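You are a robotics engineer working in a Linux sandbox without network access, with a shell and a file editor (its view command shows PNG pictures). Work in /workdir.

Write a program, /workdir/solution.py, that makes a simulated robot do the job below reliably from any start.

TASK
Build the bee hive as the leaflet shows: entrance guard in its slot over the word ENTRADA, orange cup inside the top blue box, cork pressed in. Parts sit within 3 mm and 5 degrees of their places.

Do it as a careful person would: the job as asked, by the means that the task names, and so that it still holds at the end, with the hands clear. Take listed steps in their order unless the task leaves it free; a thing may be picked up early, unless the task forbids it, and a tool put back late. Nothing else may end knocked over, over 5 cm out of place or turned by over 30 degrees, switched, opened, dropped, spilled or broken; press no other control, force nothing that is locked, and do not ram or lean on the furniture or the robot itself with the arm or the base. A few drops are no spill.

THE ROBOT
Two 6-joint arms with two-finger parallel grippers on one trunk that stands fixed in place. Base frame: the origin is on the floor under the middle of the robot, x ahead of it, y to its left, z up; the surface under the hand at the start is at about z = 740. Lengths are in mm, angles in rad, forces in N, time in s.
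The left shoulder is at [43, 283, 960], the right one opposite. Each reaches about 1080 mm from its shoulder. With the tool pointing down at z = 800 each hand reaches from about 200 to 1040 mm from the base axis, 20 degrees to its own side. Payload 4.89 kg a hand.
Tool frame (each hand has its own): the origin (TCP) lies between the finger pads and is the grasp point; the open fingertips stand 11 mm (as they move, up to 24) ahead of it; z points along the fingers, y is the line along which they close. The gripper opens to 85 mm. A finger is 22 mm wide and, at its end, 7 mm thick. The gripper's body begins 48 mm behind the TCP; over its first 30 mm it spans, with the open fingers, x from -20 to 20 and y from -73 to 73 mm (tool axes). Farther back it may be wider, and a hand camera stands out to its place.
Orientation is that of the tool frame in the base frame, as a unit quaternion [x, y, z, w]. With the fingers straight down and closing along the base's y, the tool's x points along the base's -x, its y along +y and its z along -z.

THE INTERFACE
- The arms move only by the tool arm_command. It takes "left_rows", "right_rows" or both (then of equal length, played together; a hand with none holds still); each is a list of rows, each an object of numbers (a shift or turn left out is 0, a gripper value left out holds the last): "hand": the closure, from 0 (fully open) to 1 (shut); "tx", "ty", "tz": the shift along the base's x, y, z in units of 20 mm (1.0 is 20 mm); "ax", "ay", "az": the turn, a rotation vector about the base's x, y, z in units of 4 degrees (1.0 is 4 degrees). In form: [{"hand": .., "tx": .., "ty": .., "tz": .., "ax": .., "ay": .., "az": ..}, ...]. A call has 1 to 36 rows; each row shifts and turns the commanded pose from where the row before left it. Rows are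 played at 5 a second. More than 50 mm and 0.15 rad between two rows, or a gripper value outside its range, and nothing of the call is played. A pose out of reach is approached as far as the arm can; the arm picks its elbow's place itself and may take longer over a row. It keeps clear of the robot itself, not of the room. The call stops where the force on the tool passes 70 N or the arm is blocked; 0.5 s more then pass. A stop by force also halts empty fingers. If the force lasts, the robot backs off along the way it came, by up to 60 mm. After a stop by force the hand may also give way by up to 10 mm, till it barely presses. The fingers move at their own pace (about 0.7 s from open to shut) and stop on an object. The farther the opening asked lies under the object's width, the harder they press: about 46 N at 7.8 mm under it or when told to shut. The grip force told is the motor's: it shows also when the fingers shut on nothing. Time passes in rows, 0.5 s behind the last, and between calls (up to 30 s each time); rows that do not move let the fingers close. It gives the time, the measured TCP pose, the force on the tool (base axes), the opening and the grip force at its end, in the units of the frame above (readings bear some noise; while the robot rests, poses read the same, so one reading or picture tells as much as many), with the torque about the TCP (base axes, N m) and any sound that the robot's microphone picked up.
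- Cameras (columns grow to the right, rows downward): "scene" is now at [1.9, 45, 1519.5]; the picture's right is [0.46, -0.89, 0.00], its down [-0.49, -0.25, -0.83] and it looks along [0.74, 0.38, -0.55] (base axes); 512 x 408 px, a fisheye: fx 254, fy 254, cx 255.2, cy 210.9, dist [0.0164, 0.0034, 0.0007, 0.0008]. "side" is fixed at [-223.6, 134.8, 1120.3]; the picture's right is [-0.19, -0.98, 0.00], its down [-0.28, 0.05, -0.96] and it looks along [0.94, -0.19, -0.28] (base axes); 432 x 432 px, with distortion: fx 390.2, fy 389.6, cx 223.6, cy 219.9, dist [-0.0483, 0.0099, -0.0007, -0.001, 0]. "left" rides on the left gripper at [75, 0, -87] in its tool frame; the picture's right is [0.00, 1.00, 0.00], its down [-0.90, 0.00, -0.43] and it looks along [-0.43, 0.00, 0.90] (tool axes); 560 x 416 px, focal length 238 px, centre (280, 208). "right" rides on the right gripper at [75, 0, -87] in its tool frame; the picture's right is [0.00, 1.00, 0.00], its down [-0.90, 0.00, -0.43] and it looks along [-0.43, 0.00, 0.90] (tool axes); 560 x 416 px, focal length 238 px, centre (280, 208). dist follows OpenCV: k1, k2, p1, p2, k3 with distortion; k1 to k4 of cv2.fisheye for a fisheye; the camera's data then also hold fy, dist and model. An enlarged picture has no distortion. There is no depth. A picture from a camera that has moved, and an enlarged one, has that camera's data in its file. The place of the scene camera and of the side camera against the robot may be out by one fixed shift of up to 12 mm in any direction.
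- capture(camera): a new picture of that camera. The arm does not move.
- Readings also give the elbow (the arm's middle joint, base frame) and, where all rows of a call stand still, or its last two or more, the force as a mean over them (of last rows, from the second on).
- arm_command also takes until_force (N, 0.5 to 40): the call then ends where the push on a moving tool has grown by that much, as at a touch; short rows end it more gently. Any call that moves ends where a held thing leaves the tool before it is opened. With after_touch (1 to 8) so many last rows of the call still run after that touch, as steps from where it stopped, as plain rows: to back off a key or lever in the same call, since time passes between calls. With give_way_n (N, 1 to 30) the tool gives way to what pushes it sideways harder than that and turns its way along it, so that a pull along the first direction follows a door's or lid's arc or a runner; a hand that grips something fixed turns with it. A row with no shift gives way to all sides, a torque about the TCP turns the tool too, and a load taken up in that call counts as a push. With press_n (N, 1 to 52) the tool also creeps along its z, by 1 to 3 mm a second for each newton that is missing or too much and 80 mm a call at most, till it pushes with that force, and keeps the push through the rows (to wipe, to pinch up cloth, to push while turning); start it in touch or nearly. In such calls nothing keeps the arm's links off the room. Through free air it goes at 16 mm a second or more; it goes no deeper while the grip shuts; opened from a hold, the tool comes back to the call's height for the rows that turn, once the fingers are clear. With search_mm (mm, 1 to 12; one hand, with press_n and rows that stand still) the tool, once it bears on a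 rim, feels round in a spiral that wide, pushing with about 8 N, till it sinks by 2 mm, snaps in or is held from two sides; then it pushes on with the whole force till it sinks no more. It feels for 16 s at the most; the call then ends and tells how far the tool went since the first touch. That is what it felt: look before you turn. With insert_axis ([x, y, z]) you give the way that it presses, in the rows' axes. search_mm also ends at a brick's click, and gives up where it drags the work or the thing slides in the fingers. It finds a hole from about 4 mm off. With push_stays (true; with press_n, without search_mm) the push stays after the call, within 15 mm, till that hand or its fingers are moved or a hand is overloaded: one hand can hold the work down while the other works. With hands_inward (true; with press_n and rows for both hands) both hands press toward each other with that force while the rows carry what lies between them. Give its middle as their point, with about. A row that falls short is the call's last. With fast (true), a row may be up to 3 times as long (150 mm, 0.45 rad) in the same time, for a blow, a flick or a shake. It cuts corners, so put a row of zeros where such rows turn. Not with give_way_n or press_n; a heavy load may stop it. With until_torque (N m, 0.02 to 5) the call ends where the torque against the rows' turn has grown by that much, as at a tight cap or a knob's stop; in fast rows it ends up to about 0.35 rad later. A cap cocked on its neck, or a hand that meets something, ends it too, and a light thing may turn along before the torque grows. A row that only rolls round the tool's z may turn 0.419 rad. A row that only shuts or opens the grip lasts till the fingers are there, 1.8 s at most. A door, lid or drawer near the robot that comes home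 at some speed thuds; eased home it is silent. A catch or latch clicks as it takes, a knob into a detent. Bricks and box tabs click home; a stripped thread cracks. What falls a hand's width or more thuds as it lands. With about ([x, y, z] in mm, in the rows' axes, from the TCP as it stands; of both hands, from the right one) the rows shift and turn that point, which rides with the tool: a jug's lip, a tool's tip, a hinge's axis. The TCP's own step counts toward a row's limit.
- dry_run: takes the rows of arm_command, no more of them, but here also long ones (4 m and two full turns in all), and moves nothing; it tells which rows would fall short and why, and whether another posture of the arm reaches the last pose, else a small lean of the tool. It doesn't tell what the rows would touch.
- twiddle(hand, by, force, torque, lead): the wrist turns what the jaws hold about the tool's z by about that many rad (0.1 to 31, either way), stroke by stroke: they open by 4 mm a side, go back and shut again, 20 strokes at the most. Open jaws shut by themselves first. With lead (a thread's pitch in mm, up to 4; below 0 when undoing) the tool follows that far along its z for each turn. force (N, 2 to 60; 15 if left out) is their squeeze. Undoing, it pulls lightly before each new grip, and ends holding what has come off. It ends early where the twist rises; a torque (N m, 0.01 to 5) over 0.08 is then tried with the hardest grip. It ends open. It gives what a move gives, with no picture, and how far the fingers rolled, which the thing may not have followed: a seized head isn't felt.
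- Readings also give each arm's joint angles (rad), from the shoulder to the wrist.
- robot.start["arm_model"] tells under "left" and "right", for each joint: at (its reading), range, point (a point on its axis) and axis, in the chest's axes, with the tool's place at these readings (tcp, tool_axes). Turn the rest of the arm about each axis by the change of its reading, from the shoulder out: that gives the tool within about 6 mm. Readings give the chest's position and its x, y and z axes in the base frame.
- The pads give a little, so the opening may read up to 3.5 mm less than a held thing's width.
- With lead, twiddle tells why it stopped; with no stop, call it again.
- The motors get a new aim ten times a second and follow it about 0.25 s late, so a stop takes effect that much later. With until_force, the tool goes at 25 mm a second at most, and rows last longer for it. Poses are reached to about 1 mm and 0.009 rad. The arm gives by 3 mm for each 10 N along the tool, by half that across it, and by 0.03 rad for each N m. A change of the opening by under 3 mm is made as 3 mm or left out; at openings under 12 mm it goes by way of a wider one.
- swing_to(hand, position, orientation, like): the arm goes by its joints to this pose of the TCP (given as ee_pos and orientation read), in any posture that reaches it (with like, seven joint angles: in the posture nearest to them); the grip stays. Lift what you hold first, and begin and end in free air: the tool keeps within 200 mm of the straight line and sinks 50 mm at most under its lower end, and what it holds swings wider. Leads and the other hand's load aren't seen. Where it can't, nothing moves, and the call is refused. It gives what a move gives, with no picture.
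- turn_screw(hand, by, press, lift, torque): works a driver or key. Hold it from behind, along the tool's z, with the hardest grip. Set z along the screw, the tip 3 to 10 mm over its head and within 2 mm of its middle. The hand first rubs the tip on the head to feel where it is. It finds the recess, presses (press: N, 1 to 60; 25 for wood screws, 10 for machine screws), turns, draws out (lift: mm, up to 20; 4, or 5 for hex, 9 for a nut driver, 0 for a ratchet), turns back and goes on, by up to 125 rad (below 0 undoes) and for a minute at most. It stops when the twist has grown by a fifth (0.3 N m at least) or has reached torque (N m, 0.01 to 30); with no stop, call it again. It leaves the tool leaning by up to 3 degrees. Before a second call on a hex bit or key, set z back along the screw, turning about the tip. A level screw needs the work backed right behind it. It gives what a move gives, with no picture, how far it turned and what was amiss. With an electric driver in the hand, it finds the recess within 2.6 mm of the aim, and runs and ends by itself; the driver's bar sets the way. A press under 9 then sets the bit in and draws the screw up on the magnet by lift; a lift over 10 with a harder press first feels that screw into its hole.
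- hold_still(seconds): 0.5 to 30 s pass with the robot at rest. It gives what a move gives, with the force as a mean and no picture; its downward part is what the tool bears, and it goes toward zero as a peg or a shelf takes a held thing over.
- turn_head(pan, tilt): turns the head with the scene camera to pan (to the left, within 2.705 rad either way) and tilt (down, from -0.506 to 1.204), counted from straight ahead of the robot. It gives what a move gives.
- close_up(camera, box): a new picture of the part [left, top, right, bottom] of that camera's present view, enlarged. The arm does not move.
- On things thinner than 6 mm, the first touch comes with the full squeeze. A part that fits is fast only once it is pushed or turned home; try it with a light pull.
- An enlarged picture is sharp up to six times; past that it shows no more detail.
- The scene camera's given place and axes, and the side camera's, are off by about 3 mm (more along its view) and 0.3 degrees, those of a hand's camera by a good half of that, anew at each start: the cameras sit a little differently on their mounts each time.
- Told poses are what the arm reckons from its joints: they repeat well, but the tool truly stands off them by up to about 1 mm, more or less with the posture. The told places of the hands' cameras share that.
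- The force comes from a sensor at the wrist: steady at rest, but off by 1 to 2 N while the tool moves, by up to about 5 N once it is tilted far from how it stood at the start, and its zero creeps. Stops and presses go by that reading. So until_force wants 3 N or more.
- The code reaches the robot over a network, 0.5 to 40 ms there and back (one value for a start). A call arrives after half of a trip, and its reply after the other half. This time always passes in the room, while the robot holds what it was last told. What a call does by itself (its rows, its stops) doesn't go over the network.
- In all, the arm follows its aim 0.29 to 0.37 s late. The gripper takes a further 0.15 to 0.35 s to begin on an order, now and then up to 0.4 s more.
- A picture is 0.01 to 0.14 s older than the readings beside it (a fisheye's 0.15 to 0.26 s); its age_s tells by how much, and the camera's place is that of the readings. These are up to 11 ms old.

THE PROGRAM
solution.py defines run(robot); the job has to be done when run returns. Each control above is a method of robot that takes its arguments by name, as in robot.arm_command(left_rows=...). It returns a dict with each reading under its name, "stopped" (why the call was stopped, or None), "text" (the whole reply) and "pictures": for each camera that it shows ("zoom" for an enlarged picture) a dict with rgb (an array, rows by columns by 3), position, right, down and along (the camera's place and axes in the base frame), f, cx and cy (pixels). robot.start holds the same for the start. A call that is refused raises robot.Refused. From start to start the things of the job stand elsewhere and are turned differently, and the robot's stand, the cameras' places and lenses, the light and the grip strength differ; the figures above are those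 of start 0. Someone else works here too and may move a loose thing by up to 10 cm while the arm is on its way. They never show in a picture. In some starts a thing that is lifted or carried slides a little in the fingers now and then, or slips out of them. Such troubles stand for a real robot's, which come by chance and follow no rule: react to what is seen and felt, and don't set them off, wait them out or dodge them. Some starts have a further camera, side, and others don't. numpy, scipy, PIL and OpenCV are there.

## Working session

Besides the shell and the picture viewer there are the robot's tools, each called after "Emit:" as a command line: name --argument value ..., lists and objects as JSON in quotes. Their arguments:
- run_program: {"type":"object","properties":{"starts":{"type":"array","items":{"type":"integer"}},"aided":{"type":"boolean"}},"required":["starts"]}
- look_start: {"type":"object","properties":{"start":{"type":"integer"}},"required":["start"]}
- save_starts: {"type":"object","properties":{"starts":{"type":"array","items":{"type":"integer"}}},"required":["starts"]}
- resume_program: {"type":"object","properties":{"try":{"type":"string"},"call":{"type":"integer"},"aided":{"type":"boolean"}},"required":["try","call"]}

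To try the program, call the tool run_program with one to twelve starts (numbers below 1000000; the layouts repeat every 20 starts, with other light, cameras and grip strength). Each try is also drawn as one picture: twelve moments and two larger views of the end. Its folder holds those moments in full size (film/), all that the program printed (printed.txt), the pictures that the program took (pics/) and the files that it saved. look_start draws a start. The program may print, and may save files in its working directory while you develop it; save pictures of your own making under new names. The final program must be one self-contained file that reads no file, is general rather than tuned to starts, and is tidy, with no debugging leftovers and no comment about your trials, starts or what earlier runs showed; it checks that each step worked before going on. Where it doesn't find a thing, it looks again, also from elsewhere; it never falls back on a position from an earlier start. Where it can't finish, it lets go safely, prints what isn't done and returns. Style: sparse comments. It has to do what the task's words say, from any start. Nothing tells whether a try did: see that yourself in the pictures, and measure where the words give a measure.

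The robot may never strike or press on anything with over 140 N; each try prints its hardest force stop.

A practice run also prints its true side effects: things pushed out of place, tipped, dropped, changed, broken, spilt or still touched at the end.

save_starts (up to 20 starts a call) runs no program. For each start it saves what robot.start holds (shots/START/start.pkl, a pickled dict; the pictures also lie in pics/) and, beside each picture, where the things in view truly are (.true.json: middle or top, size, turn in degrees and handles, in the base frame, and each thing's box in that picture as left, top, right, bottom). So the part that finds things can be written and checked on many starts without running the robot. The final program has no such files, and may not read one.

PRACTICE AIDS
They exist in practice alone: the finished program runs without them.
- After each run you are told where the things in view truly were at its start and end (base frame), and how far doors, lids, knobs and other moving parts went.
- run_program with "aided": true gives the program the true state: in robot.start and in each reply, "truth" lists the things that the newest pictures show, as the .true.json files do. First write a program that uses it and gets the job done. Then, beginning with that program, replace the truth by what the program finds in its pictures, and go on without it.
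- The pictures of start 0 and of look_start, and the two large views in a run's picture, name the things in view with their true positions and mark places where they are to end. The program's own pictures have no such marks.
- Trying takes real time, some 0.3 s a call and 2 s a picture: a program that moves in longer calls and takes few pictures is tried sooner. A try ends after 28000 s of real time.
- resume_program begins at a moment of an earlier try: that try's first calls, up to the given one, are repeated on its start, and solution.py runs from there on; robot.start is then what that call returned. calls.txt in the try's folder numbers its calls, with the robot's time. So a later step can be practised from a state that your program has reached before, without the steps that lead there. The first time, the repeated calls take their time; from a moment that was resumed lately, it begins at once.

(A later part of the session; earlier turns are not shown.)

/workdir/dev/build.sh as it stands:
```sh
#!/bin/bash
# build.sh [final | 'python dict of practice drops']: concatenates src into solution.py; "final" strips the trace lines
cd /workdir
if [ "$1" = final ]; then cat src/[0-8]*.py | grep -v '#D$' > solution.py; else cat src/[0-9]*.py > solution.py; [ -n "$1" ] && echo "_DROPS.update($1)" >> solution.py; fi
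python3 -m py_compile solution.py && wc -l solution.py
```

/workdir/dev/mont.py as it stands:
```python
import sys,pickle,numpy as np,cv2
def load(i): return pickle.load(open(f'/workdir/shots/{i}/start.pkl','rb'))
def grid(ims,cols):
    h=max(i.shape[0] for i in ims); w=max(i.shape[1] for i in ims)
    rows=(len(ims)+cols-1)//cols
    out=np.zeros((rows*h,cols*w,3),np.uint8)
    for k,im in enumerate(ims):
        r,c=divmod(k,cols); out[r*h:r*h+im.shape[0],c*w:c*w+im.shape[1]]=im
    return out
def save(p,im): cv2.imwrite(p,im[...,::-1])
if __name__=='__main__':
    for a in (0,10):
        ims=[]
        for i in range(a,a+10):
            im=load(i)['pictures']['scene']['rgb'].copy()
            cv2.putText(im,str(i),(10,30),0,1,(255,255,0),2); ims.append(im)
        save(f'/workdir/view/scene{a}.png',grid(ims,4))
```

```bash
cd /workdir; cp solution.py backup/final_029.py; dev/build.sh; cat src/90_debug.py; cat src/60_world.py src/50_hand.py
```

```text
2381 solution.py


import pickle as _pk, time as _time
_N, _VIEWS, _JOB = [0], [], []
_prepare = Job.prepare
Job.prepare = lambda self: (_JOB.append(self), _prepare(self))[1]
_T0 = _time.process_time()


def trace(*args, view=None, axes=None):
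    out, fit = [], None
    for a in args:
        if isinstance(a, Fit):
            fit = a
            out.append(f"[{np.round(a.pose[:3, 3], 1).tolist()} yaw {heading(a.pose[:3, 0]):.1f} tilt {angle_between(a.pose[:3, 2], Z):.1f} e{a.edge:.2f} c{a.colour:.2f} s{a.in_sight:.2f} m{a.merit:.0f}" + (f" r{a.rails:.0f}]" if a.shape is YELLOW else "]"))
        elif isinstance(a, Plan):
            g = a.grasp.pose
            out.append(f"[{a.hand.name} cost {a.cost:.1f} later {a.later} drop {a.drop} place lean {lean(a.goal @ g):.0f} cam {heading((a.goal @ g)[:3, 0]):.0f} at {np.round(a.goal[:3, 3]).tolist()}]")
            plan = a
        elif isinstance(a, np.ndarray) and a.shape == (4, 4):
            if fit is not None:
                R = np.eye(3) if axes is None else axes
                d = R.T @ (carry(fit.pose, fit.shape.middle) - carry(a, fit.shape.middle))
                w = R.T @ np.degrees(turn_vector(fit.pose[:3, :3] @ a[:3, :3].T))
                out.append(f"d{np.round(d, 1).tolist()} w{np.round(w, 1).tolist()}")
            else:
                out.append(f"from {np.round(a[:3, 3]).tolist()}" + (f" lean {lean(a @ plan.grasp.pose):.0f}" if args[0] == "plan" and args[2] else ""))
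        elif isinstance(a, (np.ndarray, list)):
            out.append(str(np.round(np.array(a, float), 2).tolist()))
        elif isinstance(a, float):
            out.append(f"{a:.2f}")
        else:
            out.append(str(a))
    tag = ""
    if view is not None and fit is not None:
        v = view
        _VIEWS.append((args[0], fit.shape.name, dict(pose=v.pose, f=v.f, centre=v.centre, spheres=v.spheres, brown=v.brown, rgb=v.rgb, tool=getattr(v, "tool", None),
                                                      world=[(t.pose, t.placed, t.lost, t.fallen) for t in _JOB[0].world.things] if _JOB else None), fit.pose))
    if view is not None and fit is not None and _SAVE:
        _N[0] += 1
        tag = f"#{_N[0]} "
        im = np.clip(view.image, 0, 255).astype(np.uint8)
        for u in view.edges(fit.shape, fit.pose, Solids([]))[1]:
            cv2.circle(im, tuple(int(k * 8) for k in u), 7, (255, 0, 255), -1, cv2.LINE_AA, 3)
        cv2.putText(im, f"{_N[0]} {args[0]} {args[1]}", (3, 30), 0, 0.5, (255, 255, 0), 1)
        cv2.imwrite(f"f{_N[0]:03d}.jpg", im[..., ::-1])
    line = f"{tag}" + " ".join(out)
    if _SAVE:
        with open("trace.txt", "a") as f:
            f.write(f"c{_CALLS[0]} {_time.process_time() - _T0:.0f}s {line}\n")
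    elif _LOUD:
        print(line)


_SAVE, _LOUD, _CALLS = False, False, [0]
_run = run


class _Spy:
    def __init__(self, robot):
        self._r, self.start, self.Refused, self.log = robot, robot.start, robot.Refused, [("start", {}, robot.start)]

    def __getattr__(self, name):
        def call(**k):
            _CALLS[0] += 1
            r = getattr(self._r, name)(**k)
            self.log.append((name, k, r if len(self.log) < 14 else {a: b for a, b in r.items() if a != "pictures"}))
            return r
        return call


def run(robot):
    global _SAVE
    _SAVE = True
    spy = _Spy(robot)
    try:
        _run(spy)
    finally:
        _pk.dump(spy.log, open("log.pkl", "wb"))
        _pk.dump(_VIEWS, open("views.pkl", "wb"))
        import resource
        trace("peak MB", resource.getrusage(0).ru_maxrss // 1024)


# practice only: let go of parts on purpose, to exercise the recovery
_DROPS = {}
_bring, _follow = Job.bring, Hand.follow


def _test_bring(self, hand, goal):
    if "random" in _DROPS:
        rng = np.random.default_rng(int(self.robot.start["pictures"]["left"]["rgb"].sum()))
        share, high = _DROPS.pop("random")
        for s in (YELLOW, GUARD, GREEN, BLUE, CUP, LID, CORK):
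            if rng.random() < share:
                _DROPS[s.name] = [float(rng.uniform(0.4, 2)) if rng.random() < high else -float(rng.uniform(0.2, 1))]
    left = _DROPS.get("scatter", {})
    if left.get(hand.load.shape.name):
        left[hand.load.shape.name] -= 1
        rng = np.random.default_rng(int(self.robot.start["pictures"]["left"]["rgb"].sum()) + _CALLS[0])
        planner, shape = self.planner(hand.load), hand.load.shape
        for _ in range(200):
            spot = self.base.pose[:3, 3] + (rng.uniform(-110, 90), rng.uniform(-260, 260), 0)
            if "behind" in _DROPS:
                spot = self.base.pose[:3, 3] + (rng.uniform(88, 115), rng.uniform(-60, 60), 0)
            pose = goal @ hand.hold
            pose = shifted(pose, spot - carry(pose, shape.middle))
            pose = shifted(pose, Z * (self.world.level + rng.uniform(72, 100) - shape.lowest(pose)))
            tool = pose @ inverse(hand.hold)
            near = planner.solids.room_for(shape, shifted(pose, -65 * Z))
            if "behind" in _DROPS:
                tool = shifted(tool, Z * rng.uniform(0, 130))
                near = 0
            if (-8 < near < 20 and planner.solids.room_for(shape, pose) > 12 and planner.strain(hand, tool, hand.width + 5) < 8
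                    and planner.route(hand, tool) is not None):
                self.travel(hand, tool)
                hand.set_opening(hand.width + 5)
                trace("DROP", shape.name, carry(pose, shape.middle))
                raise Trouble("let go on purpose")
    todo = _DROPS.get(hand.load.shape.name)
    if todo:
        where = todo.pop(0)
        poses = [hand.pose] + [p for leg in self.planner(hand.load).delivery(hand, goal) for p in leg]
        poses = [between(a, b, k / n) for a, b in zip(poses, poses[1:]) for n in [1 + int(difference(a, b)[0] / 15)] for k in range(1, n + 1)]
        hand.follow(poses[:max(1, round(len(poses) * (-where / 2 if where < 0 else 0.5 + where / 4)))])
        hand.set_opening(hand.width + 5)
        trace("DROP", hand.load.shape.name, where, carry(hand.pose @ hand.hold, hand.load.shape.middle))
        raise Trouble("let go on purpose")
    _bring(self, hand, goal)


Job.bring = _test_bring
_attempt = Job.attempt


def _test_attempt(self, step):
    _attempt(self, step)
    if _DROPS and step is self.current and step.tries > 2 and getattr(step, "free", 0) < 8:
        step.free = getattr(step, "free", 0) + 1
        step.tries -= 1


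Job.attempt = _test_attempt


# ---------------------------------------------------------------- what stands where

class Thing:
    def __init__(self, shape):
        self.shape, self.pose = shape, None
        self.placed = self.lost = self.fallen = self.front_seen = False
        self.not_at, self.vetted, self.seen_by = [], LEVEL, None

    @property
    def middle(self):
        return carry(self.pose, self.shape.middle)


class World:
    def __init__(self):
        self.level = 740.0
        self.things = [Thing(shape) for shape in (YELLOW, GREEN, BLUE, BLUE, LID, BASE, LEAFLET, BLOCK, CUP, CORK, GUARD)]
        self.posts, self.ground, self.brink = [], np.zeros((0, 3)), np.zeros((0, 2))
        self.head_error = np.zeros(3)

    def all(self, shape):
        return [thing for thing in self.things if thing.shape is shape]

    def one(self, shape):
        return self.all(shape)[0]

    @property
    def centre(self):
        """The middle of the work: the base, or the table ahead of the robot till the base is found."""
        base = self.one(BASE)
        return np.array([750.0, 0, self.level]) if base.pose is None else base.pose[:3, 3]

    def placed(self, *without):
        return [(t.shape, t.pose) for t in self.things if t.pose is not None and t not in without]

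    def solids(self, *without):
        return Solids(self.placed(*without))

    def find(self, thing, views):
        """Searches pictures of the whole table for a thing."""
        if thing.shape is LEAFLET:
            thing.pose = find_leaflet(views, self.centre)
            return
        others = self.solids(thing)
        rise = 2 if self.head_error.any() else 5
        fits = [fit for view in views for fallen in {False, thing.fallen}
                for fit in search(view, thing.shape, others, self.level, self.centre, 640, rise, 2, fallen)
                if all(np.linalg.norm(fit.pose[:3, 3] - spot) > 30 for spot in thing.not_at)]
        fit = max(fits, key=lambda f: f.merit * f.colour, default=None)
        thing.front_seen = bool(fit) and fit.rails > 5
        trace("find", thing.shape.name, fit)  #D
        thing.pose = fit and fit.pose

    def move_base(self, pose):
        """Takes a better measure of the base; the first one also shows the error of the head camera."""
        base = self.one(BASE)
        if not self.head_error.any():
            self.head_error = pose[:3, 3] - base.pose[:3, 3]
            for thing in self.things:
                if thing.pose is not None:
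                    thing.pose = self.on_table(thing.shape, shifted(thing.pose, self.head_error * [1, 1, thing.shape is not LEAFLET]))
        base.pose = pose

    def on_table(self, shape, pose):
        rest = max(shape.rests, key=lambda r: r[2, :3] @ pose[2, :3])
        return shifted(pose, Z * (self.level + rest[2, 3] - pose[2, 3]))

    def slack(self, shape, pose):
        """How far off a pose may be: more where the thing does not simply lie on the table."""
        tilt = min(angle_between(rest[2, :3], pose[2, :3]) for rest in shape.rests)
        flat = tilt < (6 if shape is CUP and shape.rolls(pose) else 2) and abs(shape.lowest(pose) - self.level) < 3.5
        return flat_slack(shape, pose, 0.8) if flat else FREE_SLACK / 2

    def inland(self, point):
        """How far a point is from the table's edge and from unknown things."""
        return np.linalg.norm(self.brink - point[:2], axis=1).min(initial=500)

    def map_table(self, views):
        """Notes where the table is free, and where something unknown stands on it."""
        cell, offsets = 10.0, np.arange(-700, 701, 10.0)
        base = self.one(BASE).pose[:3, 3]
        points = np.dstack([*np.meshgrid(base[0] + offsets, base[1] + offsets), np.full((len(offsets),) * 2, self.level)])
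        bare, seen = np.zeros((2, *points.shape[:2]), bool)
        for view in views:
            colours = sample(view.colours, view.project(points))
            bare |= view.in_frame(points) & (np.linalg.norm(colours[..., :2], axis=2) < 0.11) & (colours[..., 2] > -0.7)
            seen |= view.in_frame(points)
        known, solids = np.zeros_like(bare), self.solids()
        for row, line in zip(known, points):
            row[:] = solids.hide(line + Z, views[0].eye, 7.0)

        def morph(mask, operation, size):
            disc = cv2.getStructuringElement(cv2.MORPH_ELLIPSE, (2 * round(size / cell / 2) + 1,) * 2)
            return cv2.morphologyEx(mask.astype(np.uint8), operation, disc) > 0

        free = morph(bare | known, cv2.MORPH_OPEN, 20)
        unknown = morph(morph(free, cv2.MORPH_CLOSE, 140) & seen & ~free, cv2.MORPH_OPEN, 20)
        self.posts = [(POST, frame(point)) for point in points[::2, ::2][unknown[::2, ::2]]]
        free = morph(free, cv2.MORPH_CLOSE, 20) & ~unknown
        self.brink = points[morph(free, cv2.MORPH_DILATE, 20) & ~free][:, :2]
        self.ground = points[::3, ::3][morph(free, cv2.MORPH_ERODE, 100)[::3, ::3]]


# ---------------------------------------------------------------- one hand

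class Trouble(Exception):
    """A step went wrong in a way that calls for a fresh look."""


class Hand:
    def __init__(self, robot, readings, name):
        self.robot, self.readings, self.name = robot, readings, name
        self.arm = Arm(readings, name)
        self.lens = {key: value for key, value in readings["pictures"][name].items() if key != "rgb"}
        self.mount = inverse(self.pose) @ camera_pose(self.lens)
        self.correction = LEVEL
        self.park = frame((420, 470 if name == "left" else -470, 1090)) @ DOWN
        self.load = self.hold = self.width = None

    @property
    def pose(self):
        return frame(self.readings[self.name + "_ee_pos"],
                     Rotation.from_quat(self.readings[self.name + "_orientation"]).as_matrix())

    @property
    def force(self):
        return np.array(self.readings[self.name + "_ft_force"])

    @property
    def opening(self):
        return float(np.clip(self.readings[self.name + "_finger_gap"], 0, OPEN))

    def grips(self, width):
        return width - 4 < self.opening < width + 2.5 and self.readings[self.name + "_grip_force"] > 4

    def command(self, rows, **options):
        """Plays rows; tells whether they ran to their end."""
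        reply = self.robot.arm_command(**{self.name + "_rows": rows}, **options)
        self.readings.update(reply)
        self.readings["snapped"] |= "snap" in str(reply.get("heard"))
        if reply["stopped"] and "as much as was asked" not in reply["stopped"]: trace("STOP", self.name, reply["stopped"][:110], self.force, self.pose[:3, 3], reply["time"])  #D
        return not reply["stopped"]

    def follow(self, poses, step=40.0, **options):
        rows, at = [], self.pose
        for pose in poses:
            distance, angle = difference(at, pose)
            count = max(1, math.ceil(distance / step), math.ceil(angle / 7.5))
            change = np.r_[(pose[:3, 3] - at[:3, 3]) / 20, np.degrees(turn_vector(pose[:3, :3] @ at[:3, :3].T)) / 4]
            rows += [dict(zip(("tx", "ty", "tz", "ax", "ay", "az"), (change / count).tolist()))] * count
            at = pose
        return all(self.command(rows[k:k + 36], **options) for k in range(0, len(rows), 36))

    def rise(self, height, step=12.0):
        return self.follow([shifted(self.pose, height * Z)], step)

    def set_opening(self, opening):
        self.command([{"hand": float(np.clip(1 - opening / OPEN, 0, 1))}] * 3)

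    def let_go(self, opening):
        self.set_opening(opening)
        self.load = None

    def in_the_way(self, tool):
        return moved(tool, np.vstack([pads(self.opening), knuckles(self.opening), HOUSING[:11]]))

    def preview(self, tool):
        """The view that the camera would have, without its picture."""
        view = View(self.lens, spheres=self.in_the_way(tool))
        view.pose = tool @ self.mount @ self.correction
        return view

    def look(self, point=None, radius=None):
        """A picture, enlarged round a point if one is given, and the tool's pose for it."""
        if point is None:
            picture = self.robot.capture(camera=self.name)["pictures"][self.name]
        else:
            view = self.preview(self.pose)
            half = np.minimum(max(radius * view.scale(point), 40) * view.size / view.size[1], view.size / 2)
            middle = np.clip(view.project(point), half, view.size - half)
            box = [round(float(edge)) for edge in (*(middle - half), *(middle + half))]
            picture = self.robot.close_up(camera=self.name, box=box)["pictures"]["zoom"]
        tool = camera_pose(picture) @ inverse(self.mount)
        view = View(picture, self.correction, self.in_the_way(tool))
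        view.tool = tool
        if self.load:
            self.load.pose = tool @ self.hold
        return view
```

Emit:
run_program --starts '[1020]' --aided true

```text
start 1020: the program ran to its end; ended at 458 s after 233 calls; force stops 0; side effects: none; picture: runs/030_start1020/film.png
truly, at the start (base frame, mm): entrance guard middle [448.0, 289.0, 753.0], turned 162.0 degrees; brood box middle [626.0, 158.0, 766.0], turned -73.0 degrees; upper brood box middle [863.0, -48.0, 766.0], turned -51.0 degrees; honey super middle [473.0, 67.0, 761.0], turned -130.0 degrees; honey super middle [723.0, -198.0, 761.0], turned 154.0 degrees; feeder cup middle [396.0, 150.0, 753.0], turned -41.0 degrees; hive lid middle [888.0, -319.0, 760.0], turned 168.0 degrees; vent cork middle [551.0, -73.0, 754.0], turned 122.0 degrees; parts block middle [516.0, 241.0, 748.0], turned -45.0 degrees; leaflet middle [847.0, 249.0, 873.0], turned -42.0 degrees
truly, at the end (base frame, mm): entrance guard middle [638.0, -54.0, 799.0], turned -45.0 degrees; brood box middle [687.0, -6.0, 791.0], turned -45.0 degrees; upper brood box middle [689.0, -3.0, 836.0], turned -45.0 degrees; honey super middle [689.0, -3.0, 876.0], turned -45.0 degrees; honey super middle [690.0, -4.0, 911.0], turned 134.0 degrees; feeder cup middle [689.0, -3.0, 908.0], turned -27.0 degrees; hive lid middle [689.0, -4.0, 945.0], turned 134.0 degrees; vent cork middle [689.0, -4.0, 951.0], turned 119.0 degrees; parts block middle [516.0, 241.0, 748.0], turned -45.0 degrees
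yellow box: in its place
guard: in its place
green box: in its place
blue box: in its place
blue box: in its place
cup: in its place
lid: in its place
cork: in its place
```

View /workdir/runs/029_start1020/film.png

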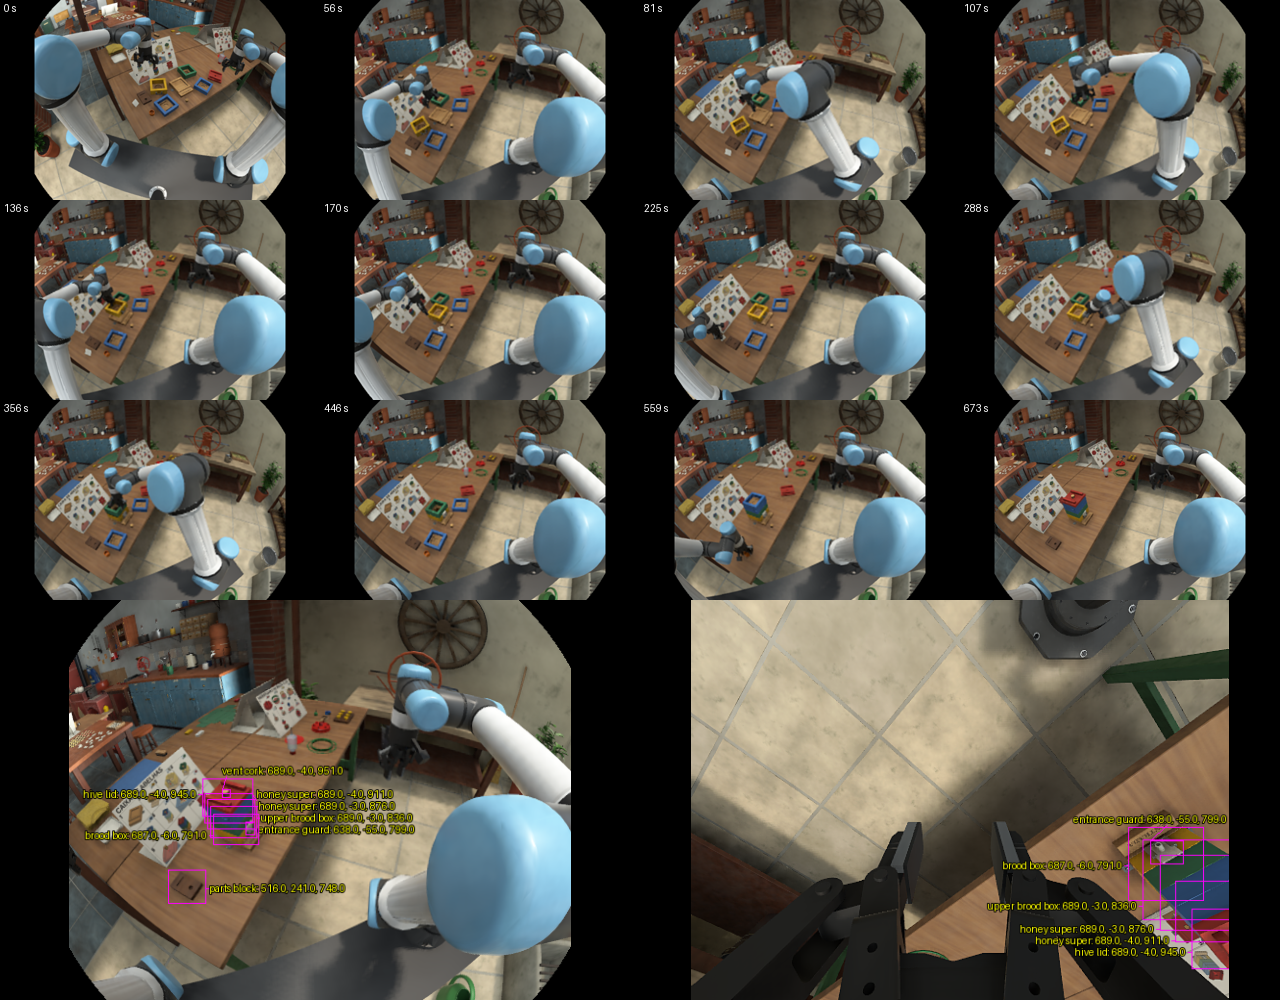

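```bash
cd /workdir; ls runs/029_start1020/pics | grep png | tr '\n' ' '; echo; cat runs/029_start1020/pics/$(ls runs/029_start1020/pics | grep json | sed -n 40p); sed -n 60,260p runs/029_start1020/calls.txt | awk '{printf "%s:%s:%s  ", $1,$2,substr($4,1,4)}'
```

```text
000_left.png 000_right.png 000_scene.png 000_side.png 005_zoom.png 007_zoom.png 009_zoom.png 012_left.png 014_zoom.png 017_zoom.png 020_zoom.png 025_right.png 027_zoom.png 030_zoom.png 033_zoom.png 037_left.png 038_zoom.png 041_left.png 042_zoom.png 047_right.png 048_zoom.png 053_zoom.png 056_left.png 060_zoom.png 063_zoom.png 069_zoom.png 075_zoom.png 079_left.png 080_zoom.png 083_zoom.png 087_zoom.png 094_left.png 095_zoom.png 100_left.png 101_zoom.png 104_zoom.png 108_zoom.png 111_left.png 112_zoom.png 121_zoom.png 125_right.png 126_zoom.png 130_zoom.png 133_zoom.png 139_zoom.png 141_zoom.png 145_zoom.png 147_zoom.png 153_zoom.png 157_right.png 161_zoom.png 164_zoom.png 168_zoom.png 173_zoom.png 179_zoom.png 184_zoom.png 189_zoom.png 195_zoom.png 197_zoom.png 202_zoom.png 208_zoom.png 213_zoom.png 218_zoom.png 225_right.png 226_zoom.png 233_right.png 236_zoom.png 240_zoom.png 245_zoom.png 247_zoom.png 252_zoom.png 257_zoom.png 263_zoom.png 268_zoom.png 276_zoom.png 280_zoom.png 285_left.png 288_zoom.png 291_zoom.png 297_zoom.png 303_zoom.png 307_zoom.png 311_right.png 314_zoom.png 317_zoom.png 322_zoom.png 324_zoom.png 331_zoom.png 334_zoom.png 339_left.png 340_zoom.png 344_zoom.png 347_zoom.png 352_zoom.png 360_zoom.png 364_zoom.png 369_right.png 372_zoom.png 375_zoom.png 380_zoom.png 389_zoom.png 392_right.png 393_zoom.png 396_zoom.png 399_zoom.png 405_zoom.png 411_zoom.png 
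{"position": [586.2, -106.3, 879.9], "right": [-0.706, 0.7082, 0.0032], "down": [0.2405, 0.2355, 0.9416], "along": [0.6661, 0.6656, -0.3366], "f": 300.5, "cx": 284.4, "cy": 262.9, "age_s": 0.039}60:154.1:arm_  61:154.1:capt  62:154.2:clos  63:155.8:arm_  64:158.9:arm_  65:158.9:clos  66:160.9:arm_  67:162.4:arm_  68:162.4:clos  69:163.7:arm_  70:170.1:arm_  71:171.8:arm_  72:172.7:arm_  73:176.1:arm_  74:176.1:capt  75:181.0:clos  76:199.6:arm_  77:201.6:arm_  78:201.6:capt  79:201.8:clos  80:205.9:arm_  81:209.8:arm_  82:209.9:clos  83:211.6:arm_  84:213.2:arm_  85:213.2:clos  86:214.7:arm_  87:221.0:arm_  88:221.0:capt  89:221.2:clos  90:225.3:arm_  91:227.6:arm_  92:229.3:arm_  93:231.8:arm_  94:236.4:arm_  95:241.8:arm_  96:241.9:clos  97:244.0:arm_  98:245.0:arm_  99:249.6:arm_  100:249.6:capt  101:251.2:clos  102:252.8:arm_  103:256.5:arm_  104:256.5:clos  105:259.1:arm_  106:260.6:arm_  107:260.7:clos  108:262.3:arm_  109:267.6:arm_  110:268.8:arm_  111:270.7:arm_  112:270.7:clos  113:272.3:arm_  114:272.3:clos  115:275.1:arm_  116:276.6:arm_  117:277.7:arm_  118:277.7:clos  119:279.5:arm_  120:279.5:clos  121:282.7:arm_  122:288.1:arm_  123:289.8:arm_  124:291.9:arm_  125:292.1:clos  126:293.4:arm_  127:298.1:arm_  128:299.8:arm_  129:299.9:capt  130:301.0:arm_  131:303.9:arm_  132:303.9:clos  133:305.9:arm_  134:307.4:arm_  135:307.4:clos  136:308.9:arm_  137:311.8:arm_  138:313.7:arm_  139:313.8:clos  140:314.9:arm_  141:317.3:arm_  142:318.6:arm_  143:319.6:arm_  144:319.6:clos  145:320.8:arm_  146:323.0:arm_  147:324.3:arm_  148:325.2:arm_  149:325.3:clos  150:326.4:arm_  151:328.8:arm_  152:330.1:arm_  153:331.0:arm_  154:331.1:clos  155:332.2:arm_  156:334.5:arm_  157:335.8:arm_  158:336.7:arm_  159:336.7:clos  160:337.9:arm_  161:340.7:arm_  162:342.2:arm_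  163:343.3:arm_  164:343.4:clos  165:344.5:arm_  166:344.6:clos  167:345.5:arm_  168:347.8:arm_  169:349.1:arm_  170:350.0:arm_  171:350.0:clos  172:351.2:arm_  173:353.4:arm_  174:354.7:arm_  175:355.8:arm_  176:355.9:clos  177:356.8:arm_  178:359.4:arm_  179:360.7:arm_  180:361.8:arm_  181:361.8:clos  182:363.0:arm_  183:365.2:arm_  184:366.5:arm_  185:367.6:arm_  186:367.6:clos  187:368.8:arm_  188:371.4:arm_  189:372.9:arm_  190:374.0:arm_  191:377.1:arm_  192:377.1:capt  193:377.2:clos  194:381.4:arm_  195:384.0:arm_  196:385.7:arm_  197:387.6:arm_  198:388.7:arm_  199:390.4:arm_  200:390.5:capt  201:391.6:arm_  202:394.5:arm_  203:394.5:clos  204:396.5:arm_  205:398.0:arm_  206:398.0:clos  207:399.3:arm_  208:402.4:arm_  209:403.3:arm_  210:405.2:arm_  211:405.3:clos  212:406.2:arm_  213:406.3:clos  214:407.4:arm_  215:409.9:arm_  216:411.2:arm_  217:412.1:arm_  218:412.1:clos  219:413.3:arm_  220:415.5:arm_  221:416.8:arm_  222:417.7:arm_  223:417.8:clos  224:418.7:arm_  225:421.1:arm_  226:422.4:arm_  227:423.3:arm_  228:423.4:clos  229:424.4:arm_  230:426.7:arm_  231:428.0:arm_  232:428.9:arm_  233:428.9:clos  234:430.1:arm_  235:433.5:arm_  236:434.5:arm_  237:435.4:arm_  238:436.3:arm_  239:438.1:arm_  240:439.8:arm_  241:440.0:clos  242:445.8:arm_  243:451.6:arm_  244:451.6:clos  245:452.6:arm_  246:456.3:arm_  247:457.3:arm_  248:459.0:arm_  249:459.0:capt  250:460.5:arm_  251:463.9:arm_  252:463.9:clos  253:465.7:arm_  254:467.2:arm_  255:467.2:clos  256:470.8:arm_  257:474.9:arm_  258:477.3:arm_  259:479.2:arm_  260:479.3:clos  
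```

```bash
cd /workdir; python - <<'E'
import cv2,numpy as np,json
n=[139,141,145,147,153,168,173,213,245,247,268,276]
ims=[]
for k in n:
    im=cv2.imread(f'runs/029_start1020/pics/{k:03d}_zoom.png'); j=json.load(open(f'runs/029_start1020/pics/{k:03d}_zoom.json'))
    print(k,j['position'],j['along'],j['f'])
    im=cv2.resize(im,(480,357)); cv2.putText(im,str(k),(5,25),0,0.8,(0,255,255),2); ims.append(im)
cv2.imwrite('view/a.png',np.vstack([np.hstack(ims[i:i+4]) for i in range(0,12,4)]))
E
cat dev/common.py
```

```text
139 [539.4, -155.8, 848.6] [0.6801, 0.689, -0.2502] 504.2
141 [541.9, -153.9, 856.7] [0.6677, 0.6825, -0.2973] 494.4
145 [543.1, -151.5, 856.9] [0.6707, 0.6798, -0.2968] 493.0
147 [547.6, -147.1, 890.7] [0.5939, 0.6034, -0.5321] 491.9
153 [544.1, -146.4, 894.6] [0.6196, 0.5987, -0.5077] 504.2
168 [601.6, 14.0, 962.8] [0.2988, -0.3133, -0.9014] 258.0
173 [601.6, 15.1, 963.0] [0.2979, -0.3089, -0.9032] 258.0
213 [597.8, 15.8, 964.7] [0.3065, -0.3244, -0.8949] 263.0
245 [601.0, 13.4, 963.2] [0.305, -0.3076, -0.9013] 259.5
247 [600.9, 13.3, 965.7] [0.3051, -0.3071, -0.9015] 264.4
268 [600.5, 13.2, 966.5] [0.297, -0.3105, -0.903] 263.6
276 [600.2, 12.8, 990.3] [0.301, -0.3096, -0.902] 305.2
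import sys,glob,pickle,json,time
sys.path.insert(0,'/workdir/dev')
for _f in sorted(glob.glob('/workdir/src/[0-9]*.py')): exec(compile(open(_f).read(),_f,'exec'))
from tri import loadpic
from mont import grid,save
TS={'entrance guard':GUARD,'brood box':YELLOW,'upper brood box':GREEN,'honey super':BLUE,'feeder cup':CUP,'hive lid':LID,'vent cork':CORK,'parts block':BLOCK,'leaflet':LEAFLET}
def true_pose(t):
    s=TS[t['name']]; c=np.array(t['centre']); R=turn(Z,t['yaw'])
    if s is GUARD: return frame(c)@R@turn(X,t['tilt'])@frame((0,8,-22))
    if s is YELLOW: return frame(c)@R@frame((0,4,-26))
    return frame(c)@R@turn(X,t['tilt'])@frame(-s.middle)
def draw(view,fits,others=None):
    im=np.clip(view.image,0,255).astype(np.uint8).copy()
    for f in fits:
        s,P=(f.shape,f.pose) if hasattr(f,'pose') else f
        _,px,_,_,_=view.edges(s,P,others or Solids([]))
        for u in px: cv2.circle(im,tuple(int(a*8) for a in u),7,(0,255,255),-1,cv2.LINE_AA,3)
    return im
def load_views(d):
    out=[]
    for a,b,v,p in pickle.load(open(d+'/views.pkl','rb')):
        P=v['pose']; pic=dict(rgb=v['rgb'],f=v['f'],cx=v['centre'][0]+.5,cy=v['centre'][1]+.5,position=P[:3,3],right=P[:3,0],down=P[:3,1],along=P[:3,2])
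        w=View(pic,spheres=v['spheres']).balance(v['brown']); w.tool=v['tool']; w.world=v.get('world'); out.append((a,b,w,p))
    return out
def chip(v,shape,p,size=380,text='',rad=None,others=None):
    c=v.project(carry(p,shape.middle)); r=v.scale(carry(p,shape.middle))*(rad or 1.3*shape.radius)
    M=np.array([[2*r/size,0,c[0]-r],[0,2*r/size,c[1]-r]])
    im=cv2.warpAffine(v.rgb,M,(size,size),flags=cv2.INTER_CUBIC|cv2.WARP_INVERSE_MAP)
    for u in v.edges(shape,p,others or Solids([]))[1]:
        cv2.circle(im,tuple(int(k*8) for k in (u-c+r)*size/2/r),8,(255,0,255),-1,cv2.LINE_AA,3)
    cv2.putText(im,text,(3,15),0,.5,(255,255,0),1); return im[...,::-1]
def fit_dims(make,dims,groups,sig=1.0,zfix=None,iters=6):
    """groups: list of (pose,[views],slack6,others)"""
    names=list(dims); x=np.array([dims[k] for k in names],float); x0=x.copy(); poses=[g[0] for g in groups]; tot=np.zeros((len(groups),6))
    for it in range(iters):
        s=make(**dict(zip(names,x))); alts=[make(**dict(zip(names,x+0.02*np.eye(len(x))[i]))) for i in range(len(x))]
        n=len(x)+6*len(groups); H=np.zeros((n,n)); b=np.zeros(n); rs=[]
        for gi,(g,P) in enumerate(zip(groups,poses)):
            for v in g[1]:
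                eye=carry(inverse(P),v.eye); pts,tan,tags=s.outline(eye)
                ok=~Solids([(s,LEVEL)]).hide(pts,eye); W=carry(P,pts); ok&=v.shows(W,g[3])
                px=v.project(W[ok]); nr=unit(v.project(W[ok]+0.1*tan[ok]@P[:3,:3].T)-px)[:,::-1]*[1,-1]
                sc=v.scale(P[:3,3]); wd=max(1.0,sc*(0.8 if it<2 else 0.4))
                off,wt=v.steps_near(px,nr,2*wd+1); tr=wt*np.exp(-(off/wd)**2/2); m=tr.sum(1)+1e-9; r=(tr*off).sum(1)/m; w=m/(m+.25)/max(0.7,.2*sc)**2
                J=np.zeros((ok.sum(),n))
                for i,a in enumerate(alts): J[:,i]=((v.project(carry(P,a.outline(eye)[0][ok]))-px)*nr).sum(1)/0.02
                for i in range(6):
                    D=frame(0.02*np.eye(3)[i]) if i<3 else turn(np.eye(3)[i-3],0.02)
                    J[:,len(x)+6*gi+i]=((v.project(carry(P@D,pts[ok]))-px)*nr).sum(1)/0.02
                H+=(J.T*w)@J; b+=(J.T*w)@r; rs.append(np.sqrt(np.average(r**2,weights=w))/sc)
        pr=np.r_[np.full(len(x),sig),np.concatenate([g[2] for g in groups])]**-2.
        d=np.linalg.solve(H+np.diag(pr),b-pr*np.r_[x-x0,tot.ravel()]); x+=d[:len(x)]; tot+=d[len(x):].reshape(-1,6)
        poses=[P@frame(e[:3],spin(np.radians(e[3:]))) for P,e in zip(poses,d[len(x):].reshape(-1,6))]
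    sd=np.sqrt(np.diag(np.linalg.inv(H+np.diag(pr))))
    print({k:(round(a,2),round(c,2)) for k,a,c in zip(names,x.tolist(),sd.tolist())}); print('rms',np.round(rs,2))
    for P in poses: print(np.round(P[:3,3],2),round(angle_between(P[:3,2],Z),2))
    return make(**dict(zip(names,x))),poses
def shot(s,cam):
    p=loadpic(f'/workdir/shots/{s}/pics/000_{cam}.png'); tr={}
    for c in ('scene','left','right','side'):
        try:
            for t in json.load(open(f'/workdir/shots/{s}/pics/000_{c}.true.json'))['things']:
                if t['name'] in TS: tr[(t['name'],tuple(t['centre']))]=t
        except FileNotFoundError: pass
    tool=camera_pose(p)@inverse(frame((75,0,-87),Rotation.from_matrix(np.c_[[0,1,0],[-.9,0,-.43],[-.43,0,.9]]).as_matrix()))
    v=View(p,spheres=moved(tool,np.vstack([pads(85),knuckles(85),HOUSING[:11]]))); v.tool=tool; v.balance(v.table_colour(np.array([780,0,740.])))
    return v,[(TS[t['name']],true_pose(t)) for t in tr.values()]
SHOTS=[*range(20),*range(100,160)]
def offline(run):
    """A Job with the world as the head saw it at the start of a run, snapped to the true places."""
    import os
    d=glob.glob('/workdir/runs/'+run+'*')[0]; s=int(d.split('start')[1]); log=pickle.load(open(d+'/log.pkl','rb'))
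    class R: start=log[0][2]; Refused=KeyError
    job=Job(R); w=job.world; cache=f'/workdir/view/world{s%20}.pkl'
    if not os.path.exists(cache):
        pics=[r['pictures']['zoom'] for n,k,r in log[:12] if n=='close_up' and k['camera']=='scene'][:3]
        V=[View(p) for p in pics]; b=V[0].table_colour(w.centre); V=[v.balance(b) for v in V]
        for t in w.things: w.find(t,V)
        w.map_table(V)
        truth=shot(s%20,'left')[1]; Y0=next(P for q,P in truth if q is YELLOW)
        w.move_base(shifted(job.base.pose,Y0[:3,3]-w.one(YELLOW).pose[:3,3]))
        job.base.pose=frame(np.r_[job.base.pose[:2,3],740])@turn(Z,heading(job.base.pose[:3,0]))
        for t in w.things:
            c=[P for q,P in truth if q is t.shape]
            if c and t.shape is not LEAFLET: t.pose=min(c,key=lambda P:np.linalg.norm(P[:3,3]-t.pose[:3,3]))
        pickle.dump(([t.pose for t in w.things],[p for _,p in w.posts],w.ground,w.brink),open(cache,'wb'))
    poses,posts,w.ground,w.brink=pickle.load(open(cache,'rb')); w.posts=[(POST,p) for p in posts]
    for t,p in zip(w.things,poses): t.pose=p
    job.base.seen_by=job.hands[0]; return job
def advance(job,n):
    for s in job.steps[:n]: s.thing.pose=job.ideal(s); s.thing.placed=True; s.thing.seen_by=job.hands[0]
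    job.current=job.steps[n]; return job.current
def topview(job,extra=()):
    im=np.full((700,1100,3),255,np.uint8); T=lambda p:(int(600-p[1]*.8),int(1000-p[0]*.8))
    for p in job.world.brink: cv2.circle(im,T(p),1,(150,150,150),-1)
    for _,p in job.world.posts: cv2.circle(im,T(p[:3,3]),3,(0,0,0),-1)
    for s,P in job.world.placed():
        for p in carry(P,s.points): cv2.circle(im,T(p),1,(200,0,0) if not s.small else (0,0,255),-1)
    for p in extra: cv2.circle(im,T(p),3,(0,180,0),-1)
    return im
def restore(run,view=-1,call=-1):
    """A Job with the world of a traced view and the readings after a call."""
    d=glob.glob('/workdir/runs/'+run+'*')[0]; job=offline(run); log=pickle.load(open(d+'/log.pkl','rb'))
    V=pickle.load(open(d+'/views.pkl','rb'))
    for t,(p,placed,lost,fallen) in zip(job.world.things,V[view][2]['world']): t.pose,t.placed,t.lost,t.fallen=p,placed,lost,fallen
    for n,k,r in log[:call+1 if call>=0 else None]: job.readings.update({a:b for a,b in r.items() if a!='pictures'})
    for t in job.world.things: t.seen_by=job.hands[1]
    return job,V
```

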